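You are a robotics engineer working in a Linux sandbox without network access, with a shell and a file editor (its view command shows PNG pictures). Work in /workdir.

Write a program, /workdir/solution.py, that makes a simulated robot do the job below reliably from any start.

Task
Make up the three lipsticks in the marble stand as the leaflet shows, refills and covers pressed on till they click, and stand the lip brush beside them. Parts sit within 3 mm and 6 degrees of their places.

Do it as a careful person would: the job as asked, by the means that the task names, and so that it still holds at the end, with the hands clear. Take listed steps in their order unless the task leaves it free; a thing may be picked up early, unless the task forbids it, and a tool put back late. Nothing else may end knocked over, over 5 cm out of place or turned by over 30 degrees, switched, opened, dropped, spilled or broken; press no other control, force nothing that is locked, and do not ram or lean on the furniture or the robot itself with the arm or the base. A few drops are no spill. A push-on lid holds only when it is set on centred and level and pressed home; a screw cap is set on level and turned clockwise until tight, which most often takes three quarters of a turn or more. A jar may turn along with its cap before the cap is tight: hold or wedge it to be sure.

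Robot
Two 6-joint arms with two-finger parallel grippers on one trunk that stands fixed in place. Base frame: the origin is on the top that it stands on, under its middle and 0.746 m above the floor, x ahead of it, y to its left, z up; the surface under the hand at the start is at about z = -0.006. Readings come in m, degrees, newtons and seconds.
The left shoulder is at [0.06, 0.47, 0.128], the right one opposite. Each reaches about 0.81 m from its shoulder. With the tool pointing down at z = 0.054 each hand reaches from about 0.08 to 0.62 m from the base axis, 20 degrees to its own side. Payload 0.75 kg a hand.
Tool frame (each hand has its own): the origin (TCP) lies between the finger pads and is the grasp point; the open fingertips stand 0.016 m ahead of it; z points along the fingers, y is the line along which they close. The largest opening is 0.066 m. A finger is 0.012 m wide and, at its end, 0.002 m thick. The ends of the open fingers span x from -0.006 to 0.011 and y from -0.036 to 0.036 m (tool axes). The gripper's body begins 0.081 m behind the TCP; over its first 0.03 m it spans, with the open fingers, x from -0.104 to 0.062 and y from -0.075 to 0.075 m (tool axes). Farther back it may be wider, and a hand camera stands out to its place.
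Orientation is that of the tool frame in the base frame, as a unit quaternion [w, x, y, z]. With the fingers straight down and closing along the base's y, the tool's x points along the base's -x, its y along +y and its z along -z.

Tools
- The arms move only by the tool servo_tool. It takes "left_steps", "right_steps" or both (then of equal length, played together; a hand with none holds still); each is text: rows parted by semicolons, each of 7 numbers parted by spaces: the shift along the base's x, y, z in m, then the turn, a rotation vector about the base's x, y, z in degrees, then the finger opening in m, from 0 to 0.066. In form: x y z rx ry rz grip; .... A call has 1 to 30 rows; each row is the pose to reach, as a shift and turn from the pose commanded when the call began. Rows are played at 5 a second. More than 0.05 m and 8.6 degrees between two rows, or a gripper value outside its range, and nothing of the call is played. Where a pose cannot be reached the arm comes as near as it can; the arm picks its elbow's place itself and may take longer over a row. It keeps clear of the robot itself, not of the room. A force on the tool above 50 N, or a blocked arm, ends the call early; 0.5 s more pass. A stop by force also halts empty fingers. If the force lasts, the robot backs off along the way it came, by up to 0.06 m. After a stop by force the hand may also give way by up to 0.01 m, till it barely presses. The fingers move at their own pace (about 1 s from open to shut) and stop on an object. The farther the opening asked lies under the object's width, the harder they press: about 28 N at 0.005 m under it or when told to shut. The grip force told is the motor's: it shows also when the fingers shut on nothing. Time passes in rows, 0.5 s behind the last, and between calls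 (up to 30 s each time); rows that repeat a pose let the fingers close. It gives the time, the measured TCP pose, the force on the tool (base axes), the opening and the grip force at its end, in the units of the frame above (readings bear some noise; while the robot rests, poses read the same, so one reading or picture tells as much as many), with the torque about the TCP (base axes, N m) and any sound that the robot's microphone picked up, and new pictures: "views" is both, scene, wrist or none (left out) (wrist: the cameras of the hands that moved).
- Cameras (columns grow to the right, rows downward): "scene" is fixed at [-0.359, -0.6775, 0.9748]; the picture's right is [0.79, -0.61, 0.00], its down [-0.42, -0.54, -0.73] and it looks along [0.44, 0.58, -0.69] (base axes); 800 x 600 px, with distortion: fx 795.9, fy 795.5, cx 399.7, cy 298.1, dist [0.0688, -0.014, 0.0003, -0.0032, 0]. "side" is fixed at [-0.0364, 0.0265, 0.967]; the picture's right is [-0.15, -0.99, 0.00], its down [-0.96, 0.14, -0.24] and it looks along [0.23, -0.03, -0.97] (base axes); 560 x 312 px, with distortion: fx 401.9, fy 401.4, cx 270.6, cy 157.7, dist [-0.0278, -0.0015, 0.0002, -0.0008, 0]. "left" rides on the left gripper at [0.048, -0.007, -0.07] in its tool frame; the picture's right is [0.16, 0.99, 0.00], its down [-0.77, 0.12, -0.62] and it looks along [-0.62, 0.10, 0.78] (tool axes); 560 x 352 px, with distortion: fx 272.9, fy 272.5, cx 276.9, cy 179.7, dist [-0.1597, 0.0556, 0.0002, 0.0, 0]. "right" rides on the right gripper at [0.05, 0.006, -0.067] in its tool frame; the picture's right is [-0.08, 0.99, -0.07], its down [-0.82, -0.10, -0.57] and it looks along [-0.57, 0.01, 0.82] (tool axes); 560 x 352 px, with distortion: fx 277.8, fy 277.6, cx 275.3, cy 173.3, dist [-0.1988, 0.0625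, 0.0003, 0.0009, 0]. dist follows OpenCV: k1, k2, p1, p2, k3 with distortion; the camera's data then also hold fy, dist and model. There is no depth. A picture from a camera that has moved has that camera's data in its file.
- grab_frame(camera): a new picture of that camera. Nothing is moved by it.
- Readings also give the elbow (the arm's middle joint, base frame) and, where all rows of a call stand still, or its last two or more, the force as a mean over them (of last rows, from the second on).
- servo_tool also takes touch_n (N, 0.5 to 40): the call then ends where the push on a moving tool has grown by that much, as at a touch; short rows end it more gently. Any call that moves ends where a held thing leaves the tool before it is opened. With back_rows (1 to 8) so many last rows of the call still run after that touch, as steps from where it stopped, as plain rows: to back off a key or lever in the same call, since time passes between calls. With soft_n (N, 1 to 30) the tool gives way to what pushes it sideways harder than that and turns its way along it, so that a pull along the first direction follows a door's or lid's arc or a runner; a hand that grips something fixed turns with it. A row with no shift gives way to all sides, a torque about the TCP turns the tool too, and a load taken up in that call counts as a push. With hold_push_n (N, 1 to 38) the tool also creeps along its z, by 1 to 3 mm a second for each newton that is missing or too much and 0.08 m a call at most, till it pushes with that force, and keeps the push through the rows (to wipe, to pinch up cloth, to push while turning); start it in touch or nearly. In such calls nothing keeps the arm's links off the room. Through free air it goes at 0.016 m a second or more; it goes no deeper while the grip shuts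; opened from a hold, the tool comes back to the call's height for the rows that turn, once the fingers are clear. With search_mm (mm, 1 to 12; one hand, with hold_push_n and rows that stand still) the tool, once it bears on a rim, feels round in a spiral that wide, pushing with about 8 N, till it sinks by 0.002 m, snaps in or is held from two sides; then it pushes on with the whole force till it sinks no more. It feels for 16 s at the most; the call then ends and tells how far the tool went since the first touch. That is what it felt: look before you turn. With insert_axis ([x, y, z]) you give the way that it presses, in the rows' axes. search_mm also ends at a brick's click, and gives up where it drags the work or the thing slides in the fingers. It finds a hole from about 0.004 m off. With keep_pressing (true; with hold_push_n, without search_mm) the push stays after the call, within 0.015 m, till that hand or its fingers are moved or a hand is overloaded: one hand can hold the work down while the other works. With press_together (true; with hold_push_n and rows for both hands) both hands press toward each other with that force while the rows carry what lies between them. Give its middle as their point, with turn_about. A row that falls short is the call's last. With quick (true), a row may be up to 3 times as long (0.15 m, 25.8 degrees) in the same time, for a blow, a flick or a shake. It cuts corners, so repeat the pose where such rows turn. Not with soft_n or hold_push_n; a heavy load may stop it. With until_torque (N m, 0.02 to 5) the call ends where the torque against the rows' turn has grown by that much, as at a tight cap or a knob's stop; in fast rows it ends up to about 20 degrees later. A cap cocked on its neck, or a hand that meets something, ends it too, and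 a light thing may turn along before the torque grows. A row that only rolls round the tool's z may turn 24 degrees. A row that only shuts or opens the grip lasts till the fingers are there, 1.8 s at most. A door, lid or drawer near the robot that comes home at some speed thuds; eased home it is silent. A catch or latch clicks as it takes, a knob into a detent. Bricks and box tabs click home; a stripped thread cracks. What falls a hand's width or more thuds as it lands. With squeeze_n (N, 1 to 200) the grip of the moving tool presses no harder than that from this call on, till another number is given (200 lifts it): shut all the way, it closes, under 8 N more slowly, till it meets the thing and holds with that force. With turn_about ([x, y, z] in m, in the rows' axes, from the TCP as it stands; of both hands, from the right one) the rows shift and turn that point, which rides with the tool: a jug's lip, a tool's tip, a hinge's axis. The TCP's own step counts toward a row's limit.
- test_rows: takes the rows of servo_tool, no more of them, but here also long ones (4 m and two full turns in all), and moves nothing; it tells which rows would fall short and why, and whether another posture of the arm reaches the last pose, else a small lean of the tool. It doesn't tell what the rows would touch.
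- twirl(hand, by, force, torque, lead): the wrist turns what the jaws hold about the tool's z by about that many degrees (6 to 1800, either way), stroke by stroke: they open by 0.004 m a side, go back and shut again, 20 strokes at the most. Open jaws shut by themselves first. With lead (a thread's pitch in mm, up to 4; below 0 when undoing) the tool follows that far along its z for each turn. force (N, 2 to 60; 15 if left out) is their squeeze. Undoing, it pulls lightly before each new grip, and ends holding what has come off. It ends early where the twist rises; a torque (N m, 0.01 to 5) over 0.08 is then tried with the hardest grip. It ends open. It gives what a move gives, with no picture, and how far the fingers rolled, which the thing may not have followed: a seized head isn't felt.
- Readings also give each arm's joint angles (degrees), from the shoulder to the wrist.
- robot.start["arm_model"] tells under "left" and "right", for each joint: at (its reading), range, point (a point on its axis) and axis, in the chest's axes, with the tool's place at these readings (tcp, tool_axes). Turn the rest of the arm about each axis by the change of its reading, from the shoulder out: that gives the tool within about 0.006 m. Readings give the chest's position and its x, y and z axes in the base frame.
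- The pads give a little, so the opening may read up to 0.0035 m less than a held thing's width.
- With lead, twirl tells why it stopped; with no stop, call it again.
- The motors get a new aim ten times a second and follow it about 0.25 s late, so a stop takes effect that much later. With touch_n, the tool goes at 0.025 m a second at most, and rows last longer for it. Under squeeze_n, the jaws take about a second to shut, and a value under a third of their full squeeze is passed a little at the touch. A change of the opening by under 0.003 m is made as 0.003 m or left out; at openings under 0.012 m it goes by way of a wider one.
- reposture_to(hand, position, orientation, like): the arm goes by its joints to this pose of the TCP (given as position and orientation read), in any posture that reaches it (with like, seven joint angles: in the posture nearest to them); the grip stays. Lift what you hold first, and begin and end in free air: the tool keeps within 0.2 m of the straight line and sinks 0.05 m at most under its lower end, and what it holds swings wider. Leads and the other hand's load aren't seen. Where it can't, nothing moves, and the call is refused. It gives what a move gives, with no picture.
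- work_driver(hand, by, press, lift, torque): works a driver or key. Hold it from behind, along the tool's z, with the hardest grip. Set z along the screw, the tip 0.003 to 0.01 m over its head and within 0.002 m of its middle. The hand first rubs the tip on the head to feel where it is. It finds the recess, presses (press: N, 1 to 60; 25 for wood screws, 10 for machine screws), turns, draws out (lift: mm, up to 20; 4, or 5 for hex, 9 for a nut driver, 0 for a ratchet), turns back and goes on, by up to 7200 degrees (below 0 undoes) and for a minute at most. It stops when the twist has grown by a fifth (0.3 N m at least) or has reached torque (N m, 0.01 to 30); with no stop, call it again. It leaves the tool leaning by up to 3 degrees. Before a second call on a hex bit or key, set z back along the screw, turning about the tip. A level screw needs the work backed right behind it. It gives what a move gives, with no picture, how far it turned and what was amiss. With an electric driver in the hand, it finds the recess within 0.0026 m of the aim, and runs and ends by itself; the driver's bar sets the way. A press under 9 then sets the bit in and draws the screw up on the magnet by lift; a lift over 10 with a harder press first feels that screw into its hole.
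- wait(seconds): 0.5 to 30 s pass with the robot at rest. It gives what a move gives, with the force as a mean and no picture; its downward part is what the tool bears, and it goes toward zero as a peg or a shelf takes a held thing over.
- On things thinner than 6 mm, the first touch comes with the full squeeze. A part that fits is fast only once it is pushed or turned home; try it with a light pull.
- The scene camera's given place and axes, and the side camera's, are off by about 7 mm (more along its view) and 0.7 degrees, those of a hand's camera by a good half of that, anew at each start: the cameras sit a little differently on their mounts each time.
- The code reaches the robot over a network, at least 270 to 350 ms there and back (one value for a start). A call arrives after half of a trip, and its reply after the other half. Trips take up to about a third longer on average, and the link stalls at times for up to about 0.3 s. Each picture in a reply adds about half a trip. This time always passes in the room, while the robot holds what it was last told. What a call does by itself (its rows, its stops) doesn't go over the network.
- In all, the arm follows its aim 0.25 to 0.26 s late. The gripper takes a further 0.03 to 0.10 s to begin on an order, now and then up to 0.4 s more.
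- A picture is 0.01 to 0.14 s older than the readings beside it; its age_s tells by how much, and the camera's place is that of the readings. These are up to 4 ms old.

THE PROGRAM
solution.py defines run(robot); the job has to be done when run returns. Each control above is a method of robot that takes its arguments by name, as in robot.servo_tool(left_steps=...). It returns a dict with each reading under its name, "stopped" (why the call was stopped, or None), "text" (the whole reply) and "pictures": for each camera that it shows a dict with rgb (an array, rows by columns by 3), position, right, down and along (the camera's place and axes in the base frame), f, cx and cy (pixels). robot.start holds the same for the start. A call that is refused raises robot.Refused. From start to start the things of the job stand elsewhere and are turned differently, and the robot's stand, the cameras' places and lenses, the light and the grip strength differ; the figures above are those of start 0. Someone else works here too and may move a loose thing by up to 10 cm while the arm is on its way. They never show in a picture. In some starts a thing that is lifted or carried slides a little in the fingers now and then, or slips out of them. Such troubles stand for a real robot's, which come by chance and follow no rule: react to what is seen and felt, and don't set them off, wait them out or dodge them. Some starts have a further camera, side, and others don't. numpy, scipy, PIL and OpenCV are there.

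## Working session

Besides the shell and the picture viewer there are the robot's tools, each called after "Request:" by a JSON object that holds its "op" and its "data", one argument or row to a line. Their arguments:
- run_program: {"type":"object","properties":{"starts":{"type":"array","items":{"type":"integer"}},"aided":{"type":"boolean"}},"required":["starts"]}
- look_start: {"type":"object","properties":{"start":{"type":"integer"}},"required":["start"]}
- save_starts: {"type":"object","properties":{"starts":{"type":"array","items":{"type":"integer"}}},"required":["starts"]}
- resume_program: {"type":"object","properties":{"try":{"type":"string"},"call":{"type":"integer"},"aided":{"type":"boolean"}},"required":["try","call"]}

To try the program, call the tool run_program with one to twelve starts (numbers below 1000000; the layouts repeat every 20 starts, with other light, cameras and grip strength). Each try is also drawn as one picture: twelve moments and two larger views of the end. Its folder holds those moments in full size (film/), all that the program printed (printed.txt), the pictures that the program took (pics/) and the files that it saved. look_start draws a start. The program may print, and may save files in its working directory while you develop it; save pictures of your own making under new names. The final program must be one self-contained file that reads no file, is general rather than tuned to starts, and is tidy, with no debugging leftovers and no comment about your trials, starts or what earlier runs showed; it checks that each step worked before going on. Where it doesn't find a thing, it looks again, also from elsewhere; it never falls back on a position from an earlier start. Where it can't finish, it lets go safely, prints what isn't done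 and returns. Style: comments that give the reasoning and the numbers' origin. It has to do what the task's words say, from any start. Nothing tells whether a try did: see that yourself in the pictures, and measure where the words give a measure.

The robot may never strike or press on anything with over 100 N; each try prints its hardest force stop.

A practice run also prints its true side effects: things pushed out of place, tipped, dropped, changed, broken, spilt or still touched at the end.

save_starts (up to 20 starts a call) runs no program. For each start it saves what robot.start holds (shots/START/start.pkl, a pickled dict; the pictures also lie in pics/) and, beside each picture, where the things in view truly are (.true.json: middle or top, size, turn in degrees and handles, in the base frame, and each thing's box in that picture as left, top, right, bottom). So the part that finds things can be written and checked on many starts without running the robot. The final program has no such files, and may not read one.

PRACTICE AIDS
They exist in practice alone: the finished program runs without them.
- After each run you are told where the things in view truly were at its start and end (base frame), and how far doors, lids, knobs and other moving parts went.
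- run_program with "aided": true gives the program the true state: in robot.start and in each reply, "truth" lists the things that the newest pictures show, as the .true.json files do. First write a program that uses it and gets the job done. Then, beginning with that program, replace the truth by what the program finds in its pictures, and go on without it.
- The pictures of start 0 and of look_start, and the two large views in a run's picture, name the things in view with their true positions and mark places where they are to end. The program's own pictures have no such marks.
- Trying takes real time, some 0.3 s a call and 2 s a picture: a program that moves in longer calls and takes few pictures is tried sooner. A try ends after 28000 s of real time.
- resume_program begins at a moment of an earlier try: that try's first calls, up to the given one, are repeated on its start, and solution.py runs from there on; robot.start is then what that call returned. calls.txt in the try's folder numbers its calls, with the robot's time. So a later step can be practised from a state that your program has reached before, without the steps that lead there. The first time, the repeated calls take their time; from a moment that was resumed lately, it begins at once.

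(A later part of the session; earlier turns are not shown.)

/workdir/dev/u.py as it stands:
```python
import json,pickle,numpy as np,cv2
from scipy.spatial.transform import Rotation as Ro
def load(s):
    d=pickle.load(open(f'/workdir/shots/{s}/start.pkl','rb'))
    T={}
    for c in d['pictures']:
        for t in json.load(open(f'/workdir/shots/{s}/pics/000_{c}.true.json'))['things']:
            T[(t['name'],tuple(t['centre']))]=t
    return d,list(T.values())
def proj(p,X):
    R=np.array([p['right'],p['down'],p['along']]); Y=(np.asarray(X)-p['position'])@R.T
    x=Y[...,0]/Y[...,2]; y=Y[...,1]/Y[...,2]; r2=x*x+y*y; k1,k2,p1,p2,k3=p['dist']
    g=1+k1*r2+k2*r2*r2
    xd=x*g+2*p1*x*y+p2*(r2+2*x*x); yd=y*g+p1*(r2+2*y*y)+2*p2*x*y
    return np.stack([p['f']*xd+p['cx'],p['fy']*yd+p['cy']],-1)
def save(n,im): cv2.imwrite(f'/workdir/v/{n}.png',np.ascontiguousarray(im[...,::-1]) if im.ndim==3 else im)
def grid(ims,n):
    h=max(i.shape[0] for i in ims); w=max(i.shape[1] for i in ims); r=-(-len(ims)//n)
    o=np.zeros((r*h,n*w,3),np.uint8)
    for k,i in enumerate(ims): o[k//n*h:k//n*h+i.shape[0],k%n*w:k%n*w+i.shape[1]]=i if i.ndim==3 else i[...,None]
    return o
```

```bash
mkdir -p /workdir/src; cd /workdir/src; cat > 10_geometry.py <<'EOF'
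import itertools

import cv2
import numpy as np
from scipy.ndimage import gaussian_filter1d, maximum_filter1d
from scipy.optimize import least_squares
from scipy.spatial.transform import Rotation

MM = 1e-3
DEG = np.pi / 180
UP = np.array([0.0, 0.0, 1.0])


class Trouble(Exception):
    """A step did not work out; the message says how."""


# ---------------------------------------------------------------------------
# Poses (4 x 4 matrices)
# ---------------------------------------------------------------------------

def turn(vector):
    return cv2.Rodrigues(np.array(vector, float))[0]


def rot_x(angle):
    return turn([angle, 0, 0])


def rot_y(angle):
    return turn([0, angle, 0])


def rot_z(angle):
    return turn([0, 0, angle])


def pose(position=(0, 0, 0), axes=np.eye(3)):
    T = np.eye(4)
    T[:3, :3], T[:3, 3] = axes, position
    return T


def inverse(T):
    return np.linalg.inv(T)


def carry(T, points):
    return np.asarray(points) @ T[:3, :3].T + T[:3, 3]


def shifted(T, shift):
    T = T.copy()
    T[..., :3, 3] += shift
    return T


def nudged(T, twist):
    """T shifted by twist[:3] and turned about its own origin by twist[3:]."""
    return pose(T[:3, 3] + twist[:3], turn(twist[3:]) @ T[:3, :3])


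def twist_between(A, B):
    """The twist that nudges A into B."""
    return np.r_[B[:3, 3] - A[:3, 3], Rotation.from_matrix(B[:3, :3] @ A[:3, :3].T).as_rotvec()]


def length(vectors):
    return np.linalg.norm(vectors, axis=-1)


def unit(vectors):
    return vectors / np.maximum(length(vectors), 1e-12)[..., None]


def heading(vector):
    return np.arctan2(vector[1], vector[0])


def wrapped(angle):
    return (angle + np.pi) % (2 * np.pi) - np.pi


def lean(T):
    """The angle between a pose's z axis and the vertical."""
    return np.arccos(np.clip(T[2, 2], -1, 1))


def lattice(*axes):
    """All combinations of the given values, one to a row."""
    return np.stack(np.meshgrid(*axes, indexing="ij"), -1).reshape(-1, len(axes))
EOF
cat > 20_kinematics.py <<'EOF'


# ---------------------------------------------------------------------------
# Kinematics. Joints: waist, shoulder, elbow, forearm roll, wrist, tool roll.
# ---------------------------------------------------------------------------

# Link lengths and joint ranges follow from robot.start["arm_model"]. The ranges
# are narrowed to keep off the stops, the stretched elbow (11 degrees) and the
# straight wrist, where small moves of the tool need large ones of the joints.
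UPPER_ARM = np.array([0.05955, 0.0, 0.3])
FOREARM = 0.3
HAND = 0.1997
JOINT_LOW = np.array([-130, -90, 22, -110, 14, -169]) * DEG
JOINT_HIGH = np.array([130, 66, 165, 110, 122, 169]) * DEG


def joint_frames(q):
    """The origin and axes behind each joint, measured from the shoulder."""
    waist = rot_z(q[0])
    upper = waist @ rot_y(q[1])
    fore = upper @ rot_y(q[2])
    rolled = fore @ rot_z(q[3])
    bent = rolled @ rot_y(q[4])
    elbow = upper @ UPPER_ARM
    wrist = elbow + FOREARM * fore[:, 2]
    origins = np.array([0 * elbow, 0 * elbow, elbow, wrist, wrist, wrist + HAND * bent[:, 2]])
    return origins, [waist, upper, fore, rolled, bent, bent @ rot_z(q[5])]


def forward(q):
    origins, axes = joint_frames(q)
    return pose(origins[-1], axes[-1])


def jacobian(q):
    """The tool's twist for each joint's turn, one to a column."""
    origins, axes = joint_frames(q)
    about = np.array([R[:, k] for R, k in zip(axes, (2, 1, 1, 2, 1, 2))])
    return np.c_[np.cross(about, origins[-1] - origins), about].T


def backward(T):
    """Joint angles (elbow up, wrist bent down) for one or many poses; NaN if too far."""
    R = T[..., :3, :3]
    wrist = T[..., :3, 3] - HAND * R[..., 2]
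    upper, crook = length(UPPER_ARM), np.arctan2(UPPER_ARM[0], UPPER_ARM[2])
    cosine = (length(wrist) ** 2 - upper ** 2 - FOREARM ** 2) / (2 * upper * FOREARM)
    bend = np.where(abs(cosine) < 1, np.arccos(np.clip(cosine, -1, 1)), np.nan)
    waist = np.arctan2(wrist[..., 1], wrist[..., 0])
    slope = (np.arctan2(length(wrist[..., :2]), wrist[..., 2])
             - np.arctan2(FOREARM * np.sin(bend), upper + FOREARM * np.cos(bend)))
    out = np.stack([np.cos(waist), np.sin(waist), 0 * waist], -1)
    fore_z = out * np.sin(slope + bend)[..., None] + UP * np.cos(slope + bend)[..., None]
    fore_y = np.cross(UP, out)
    M = np.stack([np.cross(fore_y, fore_z), fore_y, fore_z], -2) @ R
    return np.stack([waist, slope - crook, bend + crook, np.arctan2(M[..., 1, 2], M[..., 0, 2]),
                     np.arccos(np.clip(M[..., 2, 2], -1, 1)),
                     np.arctan2(M[..., 2, 1], -M[..., 2, 0])], -1)


def joint_margin(q):
    """How far the worst joint is inside its range; negative if outside or out of reach."""
    return np.nan_to_num(np.minimum(q - JOINT_LOW, JOINT_HIGH - q).min(-1), nan=-1.0)


def pointing_down(yaw, tilt=0.0):
    """Tool axes with the camera looking toward `yaw`; `tilt` swings the camera's side up."""
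    return rot_z(yaw) @ rot_y(np.pi + tilt)
EOF
cd ../dev; cat > e4.py <<'EOF'
import pickle
SH={'left':np.array([.06,.47,.128]),'right':np.array([.06,-.47,.128])}
class Bot:
    def __init__(s,robot):
        s.r=robot; s.last=robot.start; s.log=[]; s.grip={h:.066 for h in SH}
        s.aim={h:s.q(h)-np.radians([0,.6,.2,0,.2,0]) for h in SH}; s.rec(robot.start,'start')
    def q(s,h):
        a=s.last[h+'_joint angles']; g=-1 if h=='left' else 1
        return np.radians([g*a[0],a[1],a[3],g*a[4],a[5],g*a[6]])
    def rec(s,r,tag):
        if 't' in r: s.last=r
        d=dict(r); d['tag']=tag; s.log.append(d); return r
    def go(s,h,T,tag='',views=None):
        q1=backward(shifted(T,-SH[h]))
        if joint_margin(q1)<0: print('unreachable',tag,T[:3,3],np.degrees(q1).round()); return False
        q1=q1-np.radians([0,.8,.4,0,.2,0])
        q0=s.aim[h]; n=1
        while True:
            P=[forward(q0+(q1-q0)*t) for t in np.arange(n+1)/n]; W=np.array([twist_between(a,b) for a,b in zip(P,P[1:])])
            if length(W[:,:3]).max()<.045 and length(W[:,3:]).max()<.145: break
            n+=1
        P.append(P[-1])
        while len(P)>1:
            rows=';'.join(' '.join('%.5f'%v for v in [*(twist_between(P[0],T)/[1,1,1,DEG,DEG,DEG]),s.grip[h]]) for T in P[1:31]); P=P[30:]
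            k={h+'_steps':rows}
            if views and len(P)<=1: k['views']=views
            r=s.rec(s.r.servo_tool(**k),tag)
            if r['stopped']: print('STOP',tag,r['stopped'])
        return True
def things(r,name):
    T=r['truth']; T=T['things'] if isinstance(T,dict) else T
    return [t for t in T if name in t['name']]
def look_pose(c,yaw,tilt,dist,side=0):
    R=pointing_down(yaw*DEG,tilt*DEG)@rot_x(side*DEG)
    return pose(c-R@[-.38,0,.925]*dist-R@[.05,0,-.07],R)
def run(robot):
    b=Bot(robot)
    try:
        st=things(robot.start,'marble')[0]; c=np.array(st['centre']); c[2]=st['foot_top_z'][1]
        park={'left':pose([.28,.47,.25],pointing_down(0)),'right':pose([.28,-.47,.25],pointing_down(0))}
        for h in SH: b.go(h,park[h],'park')
        r=b.rec(robot.grab_frame(camera='scene'),'scene'); b.rec(robot.grab_frame(camera='side'),'side')
        lf=things(robot.start,'leaflet')[0]; Lf=pose([*lf['centre'][:2],-.005],rot_z(lf['yaw']*DEG))@pose([0,-.0965,0],rot_x(62*DEG))
        for h,g in (('left',-1),('right',1)):
            b.go(h,look_pose(np.array([.24,-g*.28,0]),g*90,20,.33),'survey '+h,'wrist')
            b.go(h,look_pose(np.array([.24,-g*.17,0]),g*90,20,.33),'survey '+h,'wrist')
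            b.go(h,look_pose(np.array([.24,0,0]),g*90,0,.38),'over '+h,'wrist')
            y0=heading(c-SH[h])/DEG
            for yaw,tilt,d in ((0,-10,.26),(-50,10,.2),(-100,0,.26),(-150,35,.2),(-90,40,.24),(0,20,.19),(60,-5,.26),(100,20,.19),(150,45,.24)):
                for extra in (0,10,20,30):
                    T=look_pose(c,y0+yaw,tilt,d); A=pose(c,turn(np.cross(UP,unit(SH[h]-c))*extra*DEG)); T=A@shifted(T,-c)
                    if joint_margin(backward(shifted(T,-SH[h])))>.02: b.go(h,T,'cal '+h,'wrist'); break
            for x,y,yaw in ((.36,-g*.06,0),(.36,-g*.2,g*20),(.18,-g*.2,g*170),(.25,-g*.2,-g*80)):
                b.go(h,look_pose(np.array([x,y,0]),yaw,15,.28),'survey '+h,'wrist')
            for u,v,d in ((0,.13,.34),(.05,.19,.22),(.12,.07,.26))[:3 if h=='right' else 2]:
                R=pointing_down(g*15*DEG,-(25 if v>.1 else 10)*DEG); b.go(h,pose(carry(Lf,[u,v,0])-R@[-.5,0,.866]*d-R@[.05,0,-.07],R),'leaf '+h,'wrist')
            T=pose([.22,-g*.12,.17],pointing_down(g*90*DEG,20*DEG))
            for gap in (.066,.024,0.012):
                b.grip[h]=gap; b.go(h,T); b.go(h,T,'finger '+h,'wrist')
            b.grip[h]=.066
            b.go(h,park[h],'park')
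        if abs(c[0]-.226)<.002:
            b.grip['left']=.024
            for roll in (0,-45,-90,-135,-165,90):
                b.go('left',pose([.2,-.12,.16],pointing_down(-78*DEG,-88*DEG)@rot_z(roll*DEG)),'show')
                b.go('right',pose([.2,-.13,.31],pointing_down(90*DEG,12*DEG)),'other right','wrist')
    finally: pickle.dump(b.log,open('log.pkl','wb'))
EOF
cat ../src/10_geometry.py ../src/20_kinematics.py e4.py > ../solution.py; cd ..; python3 -c "
from solution import *
q=np.radians([20,30,60,10,80,40]); print(np.degrees(backward(forward(q))))
print(np.degrees(backward(shifted(pose([.2,-.12,.16],pointing_down(-78*DEG,-88*DEG)),-SH['left']))))
print(np.degrees(backward(shifted(pose([.2,-.13,.31],pointing_down(90*DEG,12*DEG)),-SH['right']))))
print(abs(jacobian(q)-np.array([twist_between(forward(q),forward(q+d))/1e-6 for d in np.eye(6)*1e-6]).T).max())
"
```

```text
[20. 30. 60. 10. 80. 40.]
[ -75.98976737   26.33288448  106.376664   -176.92138811   40.74923371
  177.73695293]
[ 69.84922266  12.39288864  58.72095029  -4.74812458 120.08556216
 -22.12909841]
2.5191940506569255e-07
```

```bash
cd /workdir/dev; python3 - <<'EOF'
s=open('e4.py').read()
s=s.replace("q1=backward(shifted(T,-SH[h]))\n        if joint_margin(q1)<0:","q1=backward(shifted(T,-SH[h])) if T.ndim==2 else T\n        if T.ndim==2 and joint_margin(q1)<0:")
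s=s.replace("b.go('left',pose([.2,-.12,.16],pointing_down(-78*DEG,-88*DEG)@rot_z(roll*DEG)),'show')","b.go('left',np.radians([-76,26,106,0,-42,roll]),'show')")
s=s.replace("b.grip['left']=.024\n","b.grip['left']=.024; b.go('left',np.radians([-76,0,90,0,0,0]))\n")
open('e4.py','w').write(s)
EOF
cat ../src/10_geometry.py ../src/20_kinematics.py e4.py > ../solution.py
```

```text
(no output)
```

Request:
{"op": "run_program", "data": {
  "starts": [5,0,1,2,3,7,8,12,14,17],
  "aided": true
}}

```text
start 5: the program ran to its end; ended at 106 s after 67 calls; force stops 0; side effects: none; picture: runs/006_start5/film.png
truly, at the start (base frame, m): marble lipstick stand middle [0.226, 0.013, 0.006], turned -18.0 degrees; lipstick case middle [0.35, 0.219, 0.016], turned 30.0 degrees; lipstick case middle [0.178, 0.195, 0.016], turned 72.0 degrees; lipstick case middle [0.188, 0.118, 0.01], turned 96.0 degrees; lip brush middle [0.349, -0.084, 0.046], turned -19.0 degrees; lipstick refill middle [0.355, -0.001, 0.021], turned 33.0 degrees; lipstick cover middle [0.379, -0.184, 0.009], turned 2.0 degrees; lipstick refill middle [0.352, -0.042, 0.021], turned 62.0 degrees; lipstick cover middle [0.173, -0.174, 0.009], turned 171.0 degrees; lipstick refill middle [0.358, 0.04, 0.021], turned 30.0 degrees; lipstick cover middle [0.283, -0.194, 0.009], turned -114.0 degrees; refill rack middle [0.353, -0.022, 0.001], turned -94.0 degrees; case board middle [0.263, 0.19, -0.005], turned -85.0 degrees; lipstick leaflet middle [0.547, -0.04, 0.124], turned -88.0 degrees; cover board middle [0.277, -0.176, -0.005], turned -93.0 degrees
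truly, at the end (base frame, m): marble lipstick stand middle [0.226, 0.013, 0.006], turned -18.0 degrees; lipstick case middle [0.35, 0.219, 0.016], turned 30.0 degrees; lipstick case middle [0.178, 0.195, 0.016], turned 72.0 degrees; lipstick case middle [0.188, 0.118, 0.01], turned 96.0 degrees; lip brush middle [0.349, -0.084, 0.046], turned -19.0 degrees; lipstick refill middle [0.355, -0.001, 0.021], turned 33.0 degrees; lipstick cover middle [0.379, -0.184, 0.009], turned 2.0 degrees; lipstick refill middle [0.352, -0.042, 0.021], turned 62.0 degrees; lipstick cover middle [0.173, -0.174, 0.009], turned 171.0 degrees; lipstick refill middle [0.358, 0.04, 0.021], turned 30.0 degrees; lipstick cover middle [0.283, -0.194, 0.009], turned -114.0 degrees
unreachable leaf left [ 0.43972503 -0.06296746  0.24663116] [-60.  nan  nan  nan  nan  nan]

start 0: the program ran to its end; ended at 89 s after 57 calls; force stops 0; side effects: none; picture: runs/006_start0/film.png
truly, at the start (base frame, m): marble lipstick stand middle [0.157, -0.012, 0.009], turned 0.0 degrees; lipstick case middle [0.15, 0.177, 0.019], turned 163.0 degrees; lipstick case middle [0.349, 0.148, 0.019], turned 79.0 degrees; lipstick case middle [0.249, 0.149, 0.019], turned 122.0 degrees; lip brush middle [0.302, -0.077, 0.052], turned -180.0 degrees; lipstick refill middle [0.36, -0.011, 0.001], turned -104.0 degrees; lipstick cover middle [0.18, -0.123, 0.009], turned 92.0 degrees; lipstick refill middle [0.307, -0.032, 0.026], turned 13.0 degrees; lipstick cover middle [0.134, -0.177, 0.012], turned 124.0 degrees; lipstick refill middle [0.318, 0.057, 0.026], turned 50.0 degrees; lipstick cover middle [0.265, -0.153, 0.012], turned 96.0 degrees; lipstick leaflet middle [0.515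, 0.045, 0.126], turned -93.0 degrees; refill rack middle [0.31, -0.01, 0.004], turned -97.0 degrees; case board middle [0.246, 0.17, -0.003], turned -94.0 degrees; cover board middle [0.214, -0.185, -0.003], turned -88.0 degrees
truly, at the end (base frame, m): marble lipstick stand middle [0.157, -0.012, 0.009], turned 0.0 degrees; lipstick case middle [0.15, 0.177, 0.019], turned 163.0 degrees; lipstick case middle [0.349, 0.148, 0.019], turned 79.0 degrees; lipstick case middle [0.249, 0.149, 0.019], turned 122.0 degrees; lip brush middle [0.302, -0.077, 0.052], turned -180.0 degrees; lipstick refill middle [0.36, -0.011, 0.001], turned -104.0 degrees; lipstick cover middle [0.18, -0.123, 0.009], turned 92.0 degrees; lipstick refill middle [0.307, -0.032, 0.026], turned 13.0 degrees; lipstick cover middle [0.134, -0.177, 0.012], turned 124.0 degrees; lipstick refill middle [0.318, 0.057, 0.026], turned 50.0 degrees; lipstick cover middle [0.265, -0.153, 0.012], turned 96.0 degrees

start 1: the program ran to its end; ended at 95 s after 56 calls; force stops 7, the hardest at 77 N; side effects: none; picture: runs/006_start1/film.png
truly, at the start (base frame, m): marble lipstick stand middle [0.17, 0.019, 0.01], turned 39.0 degrees; lipstick case middle [0.377, 0.161, 0.015], turned -166.0 degrees; lipstick case middle [0.304, 0.221, 0.021], turned 35.0 degrees; lipstick case middle [0.169, 0.131, 0.015], turned -89.0 degrees; lip brush middle [0.331, -0.052, 0.056], turned 57.0 degrees; lipstick refill middle [0.388, 0.048, 0.002], turned -104.0 degrees; lipstick cover middle [0.231, -0.151, 0.013], turned -102.0 degrees; lipstick refill middle [0.382, -0.05, 0.002], turned 70.0 degrees; lipstick cover middle [0.168, -0.176, 0.013], turned 47.0 degrees; lipstick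 refill middle [0.307, 0.056, 0.002], turned 91.0 degrees; lipstick cover middle [0.301, -0.181, 0.013], turned -5.0 degrees; refill rack middle [0.339, 0.018, 0.005], turned -97.0 degrees; lipstick leaflet middle [0.529, 0.004, 0.127], turned -94.0 degrees; case board middle [0.245, 0.191, -0.003], turned -91.0 degrees; cover board middle [0.227, -0.158, -0.003], turned -85.0 degrees
truly, at the end (base frame, m): marble lipstick stand middle [0.17, 0.019, 0.01], turned 39.0 degrees; lipstick case middle [0.377, 0.161, 0.015], turned -166.0 degrees; lipstick case middle [0.304, 0.221, 0.021], turned 35.0 degrees; lipstick case middle [0.169, 0.131, 0.015], turned -89.0 degrees; lip brush middle [0.331, -0.052, 0.056], turned 57.0 degrees; lipstick refill middle [0.388, 0.048, 0.002], turned -104.0 degrees; lipstick cover middle [0.231, -0.151, 0.013], turned -102.0 degrees; lipstick refill middle [0.382, -0.05, 0.002], turned 70.0 degrees; lipstick cover middle [0.168, -0.176, 0.013], turned 47.0 degrees; lipstick refill middle [0.307, 0.056, 0.002], turned 91.0 degrees; lipstick cover middle [0.301, -0.181, 0.013], turned -5.0 degrees; cover board middle [0.227, -0.158, -0.003], turned -85.0 degrees; refill rack middle [0.339, 0.018, 0.005], turned -97.0 degrees
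unreachable leaf left [ 0.41650557 -0.01811209  0.24663116] [-59.  nan  nan  nan  nan  nan]
STOP leaf right stopped in row 3 (right hand): the force on the tool passed its limit at 60 N (the readings are from after the stop); the commanded pose is now the measured one
STOP leaf right stopped in row 2 (right hand): the force on the tool passed its limit at 65 N (the readings are from after the stop); the commanded pose is now the measured one
STOP leaf right stopped in row 2 (right hand): the force on the tool passed its limit at 61 N (the readings are from after the stop); the commanded pose is now the measured one
STOP  stopped in row 3 (right hand): the force on the tool passed its limit at 61 N (the readings are from after the stop); the commanded pose is now the measured one
STOP finger right stopped in row 3 (right hand): the force on the tool passed its limit at 77 N (the readings are from after the stop); the commanded pose is now the measured one
STOP  stopped in row 4 (right hand): the force on the tool passed its limit at 60 N (the readings are from after the stop); the commanded pose is now the measured one
STOP park stopped in row 2 (right hand): the force on the tool passed its limit at 61 N (the readings are from after the stop); the commanded pose is now the measured one

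start 2: the program ran to its end; ended at 93 s after 54 calls; force stops 1, the hardest at 74 N; side effects: none; picture: runs/006_start2/film.png
truly, at the start (base frame, m): marble lipstick stand middle [0.253, -0.047, 0.009], turned 137.0 degrees; lipstick case middle [0.359, 0.084, 0.017], turned -154.0 degrees; lipstick case middle [0.432, 0.127, 0.02], turned -130.0 degrees; lipstick case middle [0.306, 0.09, 0.014], turned -115.0 degrees; lip brush middle [0.418, -0.134, 0.053], turned 35.0 degrees; lipstick refill middle [0.37, -0.034, 0.002], turned 84.0 degrees; lipstick cover middle [0.254, -0.214, 0.013], turned 93.0 degrees; lipstick refill middle [0.442, 0.0, 0.026], turned -132.0 degrees; lipstick cover middle [0.191, -0.186, 0.012], turned 174.0 degrees; lipstick refill middle [0.434, -0.045, 0.026], turned -77.0 degrees; lipstick cover middle [0.396, -0.214, 0.013], turned -14.0 degrees; case board middle [0.325, 0.146, -0.003], turned -96.0 degrees; refill rack middle [0.43, -0.067, 0.004], turned -100.0 degrees; cover board middle [0.302, -0.22, -0.003], turned -96.0 degrees; lipstick leaflet middle [0.593, -0.014, 0.127], turned -94.0 degrees
truly, at the end (base frame, m): marble lipstick stand middle [0.253, -0.047, 0.009], turned 137.0 degrees; lipstick case middle [0.359, 0.084, 0.017], turned -154.0 degrees; lipstick case middle [0.432, 0.127, 0.02], turned -130.0 degrees; lipstick case middle [0.306, 0.09, 0.014], turned -115.0 degrees; lip brush middle [0.418, -0.134, 0.053], turned 35.0 degrees; lipstick refill middle [0.37, -0.034, 0.002], turned 84.0 degrees; lipstick cover middle [0.254, -0.214, 0.013], turned 93.0 degrees; lipstick refill middle [0.442, 0.0, 0.026], turned -132.0 degrees; lipstick cover middle [0.191,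 -0.186, 0.012], turned 174.0 degrees; lipstick refill middle [0.434, -0.045, 0.026], turned -77.0 degrees; lipstick cover middle [0.396, -0.214, 0.013], turned -14.0 degrees
unreachable leaf left [ 0.48050557 -0.03611209  0.24663116] [-55.  nan  nan  nan  nan  nan]
STOP park stopped in row 5 (left hand): the force on the tool passed its limit at 74 N (the readings are from after the stop); the commanded pose is now the measured one

start 3: the program ran to its end; ended at 89 s after 55 calls; force stops 0; side effects: none; picture: runs/006_start3/film.png
truly, at the start (base frame, m): marble lipstick stand middle [0.182, -0.014, 0.01], turned 91.0 degrees; lipstick case middle [0.319, 0.211, 0.021], turned 119.0 degrees; lipstick case middle [0.367, 0.104, 0.007], turned 77.0 degrees; lipstick case middle [0.367, 0.2, 0.021], turned 120.0 degrees; lip brush middle [0.37, -0.082, 0.055], turned 95.0 degrees; lipstick refill middle [0.4, 0.054, 0.027], turned 176.0 degrees; lipstick cover middle [0.32, -0.198, 0.013], turned -3.0 degrees; lipstick refill middle [0.38, -0.037, 0.027], turned 107.0 degrees; lipstick cover middle [0.173, -0.136, 0.007], turned -3.0 degrees; lipstick refill middle [0.313, -0.003, 0.002], turned 69.0 degrees; lipstick cover middle [0.18, -0.22, 0.013], turned 175.0 degrees; refill rack middle [0.385, -0.014, 0.005], turned -102.0 degrees; lipstick leaflet middle [0.55, -0.049, 0.127], turned -93.0 degrees; case board middle [0.289, 0.181, -0.002], turned -95.0 degrees; cover board middle [0.226, -0.208, -0.002], turned -87.0 degrees
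truly, at the end (base frame, m): marble lipstick stand middle [0.182, -0.014, 0.01], turned 91.0 degrees; lipstick case middle [0.319, 0.211, 0.021], turned 119.0 degrees; lipstick case middle [0.367, 0.104, 0.007], turned 77.0 degrees; lipstick case middle [0.367, 0.2, 0.021], turned 120.0 degrees; lip brush middle [0.37, -0.082, 0.055], turned 95.0 degrees; lipstick refill middle [0.4, 0.054, 0.027], turned 176.0 degrees; lipstick cover middle [0.32, -0.198, 0.013], turned -3.0 degrees; lipstick refill middle [0.38, -0.037, 0.027], turned 107.0 degrees; lipstick cover middle [0.173, -0.136, 0.007], turned -3.0 degrees; lipstick refill middle [0.313, -0.003, 0.002], turned 69.0 degrees; lipstick cover middle [0.18, -0.22, 0.013], turned 175.0 degrees; cover board middle [0.226, -0.208, -0.002], turned -87.0 degrees
unreachable leaf left [ 0.43836882 -0.07129254  0.24663116] [-60.  nan  nan  nan  nan  nan]

start 7: the program ran to its end; ended at 96 s after 53 calls; force stops 0; side effects: none; picture: runs/006_start7/film.png
truly, at the start (base frame, m): marble lipstick stand middle [0.224, 0.116, 0.012], turned 32.0 degrees; lipstick case middle [0.2, 0.287, 0.023], turned -93.0 degrees; lipstick case middle [0.241, 0.231, 0.023], turned 142.0 degrees; lipstick case middle [0.161, 0.254, 0.017], turned 119.0 degrees; lip brush middle [0.363, 0.046, 0.056], turned -38.0 degrees; lipstick refill middle [0.412, 0.138, 0.005], turned -78.0 degrees; lipstick cover middle [0.416, -0.072, 0.015], turned 8.0 degrees; lipstick refill middle [0.426, 0.06, 0.005], turned 99.0 degrees; lipstick cover middle [0.221, -0.052, 0.015], turned 118.0 degrees; lipstick refill middle [0.372, 0.221, 0.005], turned -12.0 degrees; lipstick cover middle [0.302, -0.09, 0.015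], turned 39.0 degrees; refill rack middle [0.37, 0.113, 0.007], turned -96.0 degrees; lipstick leaflet middle [0.569, 0.173, 0.13], turned -84.0 degrees; cover board middle [0.315, -0.068, 0.0], turned -82.0 degrees; case board middle [0.275, 0.278, 0.0], turned -70.0 degrees
truly, at the end (base frame, m): marble lipstick stand middle [0.224, 0.116, 0.012], turned 32.0 degrees; lipstick case middle [0.2, 0.287, 0.023], turned -93.0 degrees; lipstick case middle [0.241, 0.231, 0.023], turned 142.0 degrees; lipstick case middle [0.161, 0.254, 0.017], turned 119.0 degrees; lip brush middle [0.363, 0.046, 0.056], turned -38.0 degrees; lipstick refill middle [0.412, 0.138, 0.005], turned -78.0 degrees; lipstick cover middle [0.416, -0.072, 0.015], turned 8.0 degrees; lipstick refill middle [0.426, 0.06, 0.005], turned 99.0 degrees; lipstick cover middle [0.221, -0.052, 0.015], turned 118.0 degrees; lipstick refill middle [0.372, 0.221, 0.005], turned -12.0 degrees; lipstick cover middle [0.302, -0.09, 0.015], turned 39.0 degrees
unreachable leaf right [0.33705405 0.11659453 0.26248072] [71. nan nan nan nan nan]
unreachable leaf right [0.46524203 0.09525395 0.24663116] [59. nan nan nan nan nan]
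unreachable leaf right [0.41612975 0.01964111 0.19571725] [56. nan nan nan nan nan]

start 8: the program ran to its end; ended at 88 s after 56 calls; force stops 0; side effects: none; picture: runs/006_start8/film.png
truly, at the start (base frame, m): marble lipstick stand middle [0.136, -0.014, 0.006], turned -99.0 degrees; lipstick case middle [0.325, 0.175, 0.016], turned 28.0 degrees; lipstick case middle [0.288, 0.16, 0.016], turned 30.0 degrees; lipstick case middle [0.221, 0.177, 0.016], turned 75.0 degrees; lip brush middle [0.258, -0.103, 0.049], turned 9.0 degrees; lipstick refill middle [0.316, -0.097, -0.002], turned -115.0 degrees; lipstick cover middle [0.155, -0.147, 0.006], turned 84.0 degrees; lipstick refill middle [0.267, -0.014, 0.022], turned -40.0 degrees; lipstick cover middle [0.067, -0.181, 0.008], turned 160.0 degrees; lipstick refill middle [0.272, 0.031, 0.022], turned 137.0 degrees; lipstick cover middle [0.27, -0.216, 0.008], turned -3.0 degrees; lipstick leaflet middle [0.459, -0.062, 0.123], turned -97.0 degrees; refill rack middle [0.265, -0.036, 0.0], turned -96.0 degrees; case board middle [0.236, 0.141, -0.007], turned -91.0 degrees; cover board middle [0.166, -0.198, -0.007], turned -96.0 degrees
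truly, at the end (base frame, m): marble lipstick stand middle [0.136, -0.014, 0.006], turned -99.0 degrees; lipstick case middle [0.325, 0.175, 0.016], turned 28.0 degrees; lipstick case middle [0.288, 0.16, 0.016], turned 30.0 degrees; lipstick case middle [0.221, 0.177, 0.016], turned 75.0 degrees; lip brush middle [0.258, -0.103, 0.049], turned 9.0 degrees; lipstick refill middle [0.316, -0.097, -0.002], turned -115.0 degrees; lipstick cover middle [0.155, -0.147, 0.006], turned 84.0 degrees; lipstick refill middle [0.267, -0.014, 0.022], turned -40.0 degrees; lipstick cover middle [0.067, -0.181, 0.008], turned 160.0 degrees; lipstick refill middle [0.272, 0.031, 0.022], turned 137.0 degrees; lipstick cover middle [0.27, -0.216, 0.008], turned -3.0 degrees; refill rack middle [0.265, -0.036, 0.0], turned -96.0 degrees; case board middle [0.236, 0.141, -0.007], turned -91.0 degrees; cover board middle [0.166, -0.198, -0.007], turned -96.0 degrees; lipstick leaflet middle [0.459, -0.062, 0.123], turned -97.0 degrees
unreachable leaf left [ 0.34393656 -0.08348075  0.24663116] [-69.  nan  nan  nan  nan  nan]

start 12: the program ran to its end; ended at 98 s after 55 calls; force stops 0; side effects: none; picture: runs/006_start12/film.png
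truly, at the start (base frame, m): marble lipstick stand middle [0.169, -0.016, 0.009], turned 114.0 degrees; lipstick case middle [0.162, 0.175, 0.019], turned 144.0 degrees; lipstick case middle [0.195, 0.228, 0.013], turned 69.0 degrees; lipstick case middle [0.367, 0.234, 0.005], turned 166.0 degrees; lip brush middle [0.306, -0.083, 0.054], turned -112.0 degrees; lipstick refill middle [0.317, 0.01, 0.026], turned -144.0 degrees; lipstick cover middle [0.185, -0.192, 0.011], turned 50.0 degrees; lipstick refill middle [0.361, -0.02, 0.001], turned 156.0 degrees; lipstick cover middle [0.132, -0.151, 0.011], turned 109.0 degrees; lipstick refill middle [0.32, 0.095, 0.001], turned -98.0 degrees; lipstick cover middle [0.308, -0.227, 0.011], turned 10.0 degrees; refill rack middle [0.314, -0.013, 0.003], turned -97.0 degrees; lipstick leaflet middle [0.506, -0.09, 0.125], turned -97.0 degrees; case board middle [0.264, 0.166, -0.005], turned -94.0 degrees; cover board middle [0.217, -0.213, -0.005], turned 74.0 degrees
truly, at the end (base frame, m): marble lipstick stand middle [0.169, -0.016, 0.009], turned 114.0 degrees; lipstick case middle [0.162, 0.175, 0.019], turned 144.0 degrees; lipstick case middle [0.195, 0.228, 0.013], turned 69.0 degrees; lipstick case middle [0.367, 0.234, 0.005], turned 166.0 degrees; lip brush middle [0.306, -0.083, 0.054], turned -112.0 degrees; lipstick refill middle [0.317, 0.01, 0.026], turned -144.0 degrees; lipstick cover middle [0.185, -0.192, 0.011], turned 50.0 degrees; lipstick refill middle [0.361, -0.02, 0.001], turned 156.0 degrees; lipstick cover middle [0.132, -0.151, 0.011], turned 109.0 degrees; lipstick refill middle [0.32, 0.095, 0.001], turned -98.0 degrees; lipstick cover middle [0.308, -0.227, 0.011], turned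 10.0 degrees
unreachable leaf left [ 0.39093656 -0.11148075  0.24663116] [-66.  nan  nan  nan  nan  nan]

start 14: the program ran to its end; ended at 96 s after 56 calls; force stops 16, the hardest at 74 N; side effects: none; picture: runs/006_start14/film.png
truly, at the start (base frame, m): marble lipstick stand middle [0.178, -0.051, 0.01], turned -42.0 degrees; lipstick case middle [0.171, 0.095, 0.015], turned 99.0 degrees; lipstick case middle [0.322, 0.146, 0.02], turned 161.0 degrees; lipstick case middle [0.251, 0.211, 0.017], turned 67.0 degrees; lip brush middle [0.336, -0.104, 0.054], turned -48.0 degrees; lipstick refill middle [0.386, 0.045, 0.002], turned -92.0 degrees; lipstick cover middle [0.189, -0.206, 0.013], turned 100.0 degrees; lipstick refill middle [0.336, -0.058, 0.027], turned 132.0 degrees; lipstick cover middle [0.121, -0.143, 0.01], turned 132.0 degrees; lipstick refill middle [0.301, -0.004, 0.002], turned -94.0 degrees; lipstick cover middle [0.319, -0.23, 0.013], turned -50.0 degrees; refill rack middle [0.337, -0.035, 0.005], turned -91.0 degrees; case board middle [0.269, 0.15, -0.003], turned -93.0 degrees; lipstick leaflet middle [0.525, -0.016, 0.127], turned -97.0 degrees; cover board middle [0.242, -0.205, -0.003], turned -100.0 degrees
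truly, at the end (base frame, m): marble lipstick stand middle [0.178, -0.051, 0.01], turned -42.0 degrees; lipstick case middle [0.171, 0.095, 0.015], turned 99.0 degrees; lipstick case middle [0.322, 0.146, 0.02], turned 161.0 degrees; lipstick case middle [0.251, 0.211, 0.017], turned 67.0 degrees; lip brush middle [0.336, -0.104, 0.054], turned -48.0 degrees; lipstick refill middle [0.386, 0.045, 0.002], turned -92.0 degrees; lipstick cover middle [0.189, -0.206, 0.013], turned 100.0 degrees; lipstick refill middle [0.336, -0.058, 0.027], turned 132.0 degrees; lipstick cover middle [0.12, -0.141, 0.01], turned 132.0 degrees; lipstick refill middle [0.301, -0.004, 0.002], turned -94.0 degrees; lipstick cover middle [0.32, -0.23, 0.013], turned -51.0 degrees; cover board middle [0.242, -0.205, -0.003], turned -100.0 degrees; refill rack middle [0.337, -0.035, 0.005], turned -91.0 degrees; case board middle [0.269, 0.15, -0.003], turned -93.0 degrees
ed pose is now the measured one
STOP cal right stopped in row 2 (right hand): the force on the tool passed its limit at 74 N (the readings are from after the stop); the commanded pose is now the measured one
STOP cal right stopped in row 2 (right hand): the force on the tool passed its limit at 63 N (the readings are from after the stop); the commanded pose is now the measured one
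STOP cal right stopped in row 2 (right hand): the force on the tool passed its limit at 72 N (the readings are from after the stop); the commanded pose is now the measured one
STOP cal right stopped in row 2 (right hand): the force on the tool passed its limit at 73 N (the readings are from after the stop); the commanded pose is now the measured one
STOP cal right stopped in row 2 (right hand): the force on the tool passed its limit at 62 N (the readings are from after the stop); the commanded pose is now the measured one
STOP cal right stopped in row 3 (right hand): the force on the tool passed its limit at 61 N (the readings are from after the stop); the commanded pose is now the measured one
STOP cal right stopped in row 3 (right hand): the force on the tool passed its limit at 71 N (the readings are from after the stop); the commanded pose is now the measured one
STOP cal right stopped in row 3 (right hand): the force on the tool passed its limit at 70 N (the readings are from after the stop); the commanded pose is now the measured one
STOP survey right stopped in row 2 (right hand): the force on the tool passed its limit at 61 N (the readings are from after the stop); the commanded pose is now the measured one
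STOP survey right stopped in row 3 (right hand): the force on the tool passed its limit at 61 N (the readings are from after the stop); the commanded pose is now the measured one
STOP leaf right stopped in row 2 (right hand): the force on the tool passed its limit at 64 N (the readings are from after the stop); the commanded pose is now the measured one
STOP leaf right stopped in row 2 (right hand): the force on the tool passed its limit at 65 N (the readings are from after the stop); the commanded pose is now the measured one
STOP leaf right stopped in row 2 (right hand): the force on the tool passed its limit at 61 N (the readings are from after the stop); the commanded pose is now the measured one
STOP park stopped in row 4 (right hand): the force on the tool passed its limit at 53 N (the readings are from after the stop); the commanded pose is now the measured one

start 17: the program ran to its end; ended at 87 s after 55 calls; force stops 0; side effects: none; picture: runs/006_start17/film.png
truly, at the start (base frame, m): marble lipstick stand middle [0.157, -0.038, 0.007], turned 23.0 degrees; lipstick case middle [0.269, 0.198, 0.012], turned 153.0 degrees; lipstick case middle [0.367, 0.182, 0.012], turned -159.0 degrees; lipstick case middle [0.234, 0.126, 0.018], turned -118.0 degrees; lip brush middle [0.32, -0.104, 0.053], turned 91.0 degrees; lipstick refill middle [0.376, -0.02, -0.001], turned 77.0 degrees; lipstick cover middle [0.31, -0.191, 0.01], turned -38.0 degrees; lipstick refill middle [0.29, 0.032, -0.001], turned 70.0 degrees; lipstick cover middle [0.152, -0.186, 0.01], turned -82.0 degrees; lipstick refill middle [0.286, -0.037, -0.001], turned 80.0 degrees; lipstick cover middle [0.205, -0.194, 0.01], turned 90.0 degrees; refill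 rack middle [0.328, -0.033, 0.002], turned -96.0 degrees; lipstick leaflet middle [0.506, -0.059, 0.124], turned -98.0 degrees; case board middle [0.282, 0.133, -0.006], turned -98.0 degrees; cover board middle [0.206, -0.189, -0.006], turned -104.0 degrees
truly, at the end (base frame, m): marble lipstick stand middle [0.157, -0.038, 0.007], turned 23.0 degrees; lipstick case middle [0.269, 0.198, 0.012], turned 153.0 degrees; lipstick case middle [0.367, 0.182, 0.012], turned -159.0 degrees; lipstick case middle [0.234, 0.126, 0.018], turned -118.0 degrees; lip brush middle [0.32, -0.104, 0.053], turned 91.0 degrees; lipstick refill middle [0.376, -0.02, -0.001], turned 77.0 degrees; lipstick cover middle [0.31, -0.191, 0.01], turned -38.0 degrees; lipstick refill middle [0.29, 0.032, -0.001], turned 70.0 degrees; lipstick cover middle [0.152, -0.186, 0.01], turned -82.0 degrees; lipstick refill middle [0.286, -0.037, -0.001], turned 80.0 degrees; lipstick cover middle [0.205, -0.194, 0.01], turned 90.0 degrees
unreachable leaf left [ 0.390088   -0.08024052  0.24663116] [-65.  nan  nan  nan  nan  nan]
```

```bash
cd /workdir/dev; cat > t9.py <<'EOF'
from u import *
import sys; sys.path.insert(0,'..')
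from solution import *
for s in (1,2,14):
    L=pickle.load(open(f'../runs/006_start{s}/log.pkl','rb'))
    i=[k for k,d in enumerate(L) if d['stopped']][0]; h='left' if 'left' in L[i]['stopped'] else 'right'
    print(s,L[i]['stopped'][:70])
    for d in L[i-1:i+3]:
        if 't' in d: print('  ',d['tag'],d['t'],d[h+'_position'],d[h+'_joint angles'],d[h+'_force'],bool(d['stopped']))
    print([l for l in L[i]['text'].split('\n') if not l.startswith(('left_','right_','chest'))])
EOF
python3 t9.py; grep -n "s.aim" e4.py
```

```text
1 stopped in row 3 (right hand): the force on the tool passed its limit 
   survey right 80.6 [0.2065, -0.3781, 0.0216] [55.6, -15.8, 0.0, 154.3, -26.9, 49.7, -161.8] [8.6, 3.8, 17.7] False
   leaf right 82.0 [0.2066, -0.3757, 0.0228] [59.4, -15.0, 0.0, 154.3, -30.2, 51.0, -159.4] [-2.0, 0.4, 2.4] True
   leaf right 83.4 [0.208, -0.3736, 0.0237] [60.3, -14.4, 0.0, 153.9, -31.2, 51.4, -160.2] [0.0, 0.1, 6.1] True
   leaf right 84.7 [0.2088, -0.372, 0.024] [61.1, -14.2, 0.0, 154.0, -32.1, 51.4, -161.6] [-0.4, 0.6, 6.5] True
['t: 82.0', "right hand out of reach, approached as far as the arm can: row 2 (row 2: the arm would meet the robot's body; short by 0.016 m and 4.0 degrees)", "right joints allow a turn about the tool's z of: [30.0, -10.0]", 'stops so far: 1, the hardest at 60 N', 'stopped in row 3 (right hand): the force on the tool passed its limit at 60 N (the readings are from after the stop); the commanded pose is now the measured one']
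2 stopped in row 5 (left hand): the force on the tool passed its limit a
   finger left 50.6 [-0.2839, 0.9837, 0.1466] [-123.5, 24.4, 0.0, 98.4, -175.5, 12.9, -63.8] [2.7, -3.5, 0.6] False
   park 53.1 [-0.2415, 1.1047, 0.1849] [-111.8, 37.2, 0.0, 67.9, -68.9, 13.8, -172.3] [2.2, -6.0, 2.6] True
   survey right 56.6 [-0.2416, 1.1046, 0.1849] [-111.8, 37.2, 0.0, 68.0, -69.3, 13.6, -171.7] [0.0, 0.2, 2.4] False
   survey right 60.3 [-0.2416, 1.1046, 0.1849] [-111.8, 37.2, 0.0, 68.0, -69.3, 13.6, -171.6] [0.2, 2.0, 2.3] False
['t: 53.1', 'left hand out of reach, approached as far as the arm can: row 4 (row 4: joint 6 at its end (1 is at the shoulder); short by 0.012 m and 1.0 degrees)', "left joints allow a turn about the tool's z of: [0.0, -350.0]", 'stops so far: 1, the hardest at 74 N', 'stopped in row 5 (left hand): the force on the tool passed its limit at 74 N (the readings are from after the stop); the commanded pose is now the measured one']
14 stopped in row 12 (right hand): the force on the tool passed its limit
   survey right 58.3 [0.1439, -0.3359, 0.0671] [83.6, -19.2, 0.0, 146.9, -21.5, 69.8, -88.3] [1.2, 0.9, 1.6] False
   over right 61.8 [0.096, -0.176, 0.0212] [99.1, -1.0, 0.0, 140.9, -43.5, 36.6, -133.4] [-1.7, -0.1, 0.0] True
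   cal right 63.2 [0.0953, -0.1738, 0.0219] [99.6, -0.8, 0.0, 140.9, -45.1, 36.6, -136.5] [0.0, -0.6, 4.5] True
   cal right 64.7 [0.0947, -0.1714, 0.0223] [99.8, -0.6, 0.0, 140.6, -45.5, 36.7, -140.2] [-0.3, -1.7, 6.9] True
['t: 61.8', "right joints allow a turn about the tool's z of: [300.0, -40.0]", 'stops so far: 1, the hardest at 64 N', 'stopped in row 12 (right hand): the force on the tool passed its limit at 64 N (the readings are from after the stop); the commanded pose is now the measured one']
6:        s.aim={h:s.q(h)-np.radians([0,.6,.2,0,.2,0]) for h in SH}; s.rec(robot.start,'start')
17:        q0=s.aim[h]; n=1
```

```bash
cd /workdir/dev; sed -i 's/        P.append(P\[-1\])/        P.append(P[-1]); s.aim[h]=q1/; s/if r\[.stopped.\]: print(.STOP.,tag,r\[.stopped.\])/if r["stopped"]: raise Trouble(tag+r["stopped"])/' e4.py; cat ../src/10_geometry.py ../src/20_kinematics.py e4.py > ../solution.py; rm -rf ../runs/006*; cat > mock0.py <<'EOF'
from u import *
import sys; sys.path.insert(0,'..')
from solution import *
class Mock:
    def __init__(s,n):
        s.start,T=load(n); s.start['truth']=T; s.T={}
        for h in SH:
            q=s.start[h+'_orientation']; s.T[h]=pose(s.start[h+'_position'],Ro.from_quat(q[1:]+q[:1]).as_matrix())
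        lf=things(s.start,'leaflet')[0]; s.Lf=pose([*lf['centre'][:2],-.005],rot_z(lf['yaw']*DEG))@pose([0,-.0965,0],rot_x(62*DEG)); s.m=[9,9,9]
    def grab_frame(s,camera): return dict(stopped=None,pictures={})
    def servo_tool(s,views=None,**k):
        for h in SH:
            if h+'_steps' in k:
                T0=s.T[h]
                for r in k[h+'_steps'].split(';'):
                    s.T[h]=nudged(T0,np.array(r.split(),float)[:6]*[1,1,1,DEG,DEG,DEG])
                    P=carry(s.T[h],np.r_[[[0,0,.016],[.06,0,-.07]],lattice([-.104],[-.02,.02],[-.08,-.13]),lattice([-.03,.03],[-.075,.075],[-.08,-.13])])
                    Q=carry(inverse(s.Lf),P); d=length(Q-np.clip(Q,[-.21,0,-1],[.21,.3,0]))
                    s.m=np.minimum(s.m,[P[:,2].min(),length(P[:,:2]).min(),d.min()])
        return dict(s.start,pictures={})
for n in (5,0,1,2,3,7,8,12,14,17):
    m=Mock(n); run(m); print(n,np.round(m.m,3))
EOF
python3 mock0.py; rm -f log.pkl
```

```text
unreachable leaf left [ 0.43972503 -0.06296746  0.24663116] [-60.  nan  nan  nan  nan  nan]
5 [0.067 0.02  0.085]
0 [0.119 0.006 0.055]
unreachable leaf left [ 0.41650557 -0.01811209  0.24663116] [-59.  nan  nan  nan  nan  nan]
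1 [0.121 0.003 0.066]
unreachable leaf left [ 0.48050557 -0.03611209  0.24663116] [-55.  nan  nan  nan  nan  nan]
2 [0.117 0.048 0.114]
unreachable leaf left [ 0.43836882 -0.07129254  0.24663116] [-60.  nan  nan  nan  nan  nan]
3 [0.121 0.008 0.089]
unreachable leaf right [0.33705405 0.11659453 0.26248072] [71. nan nan nan nan nan]
unreachable leaf right [0.46524203 0.09525395 0.24663116] [59. nan nan nan nan nan]
unreachable leaf right [0.41612975 0.01964111 0.19571725] [56. nan nan nan nan nan]
7 [0.115 0.023 0.113]
unreachable leaf left [ 0.34393656 -0.08348075  0.24663116] [-69.  nan  nan  nan  nan  nan]
8 [0.115 0.002 0.005]
unreachable leaf left [ 0.39093656 -0.11148075  0.24663116] [-66.  nan  nan  nan  nan  nan]
12 [0.119 0.001 0.049]
unreachable leaf left [ 0.40993656 -0.03748075  0.24663116] [-61.  nan  nan  nan  nan  nan]
14 [0.121 0.002 0.058]
unreachable leaf left [ 0.390088   -0.08024052  0.24663116] [-65.  nan  nan  nan  nan  nan]
17 [0.119 0.003 0.044]
```

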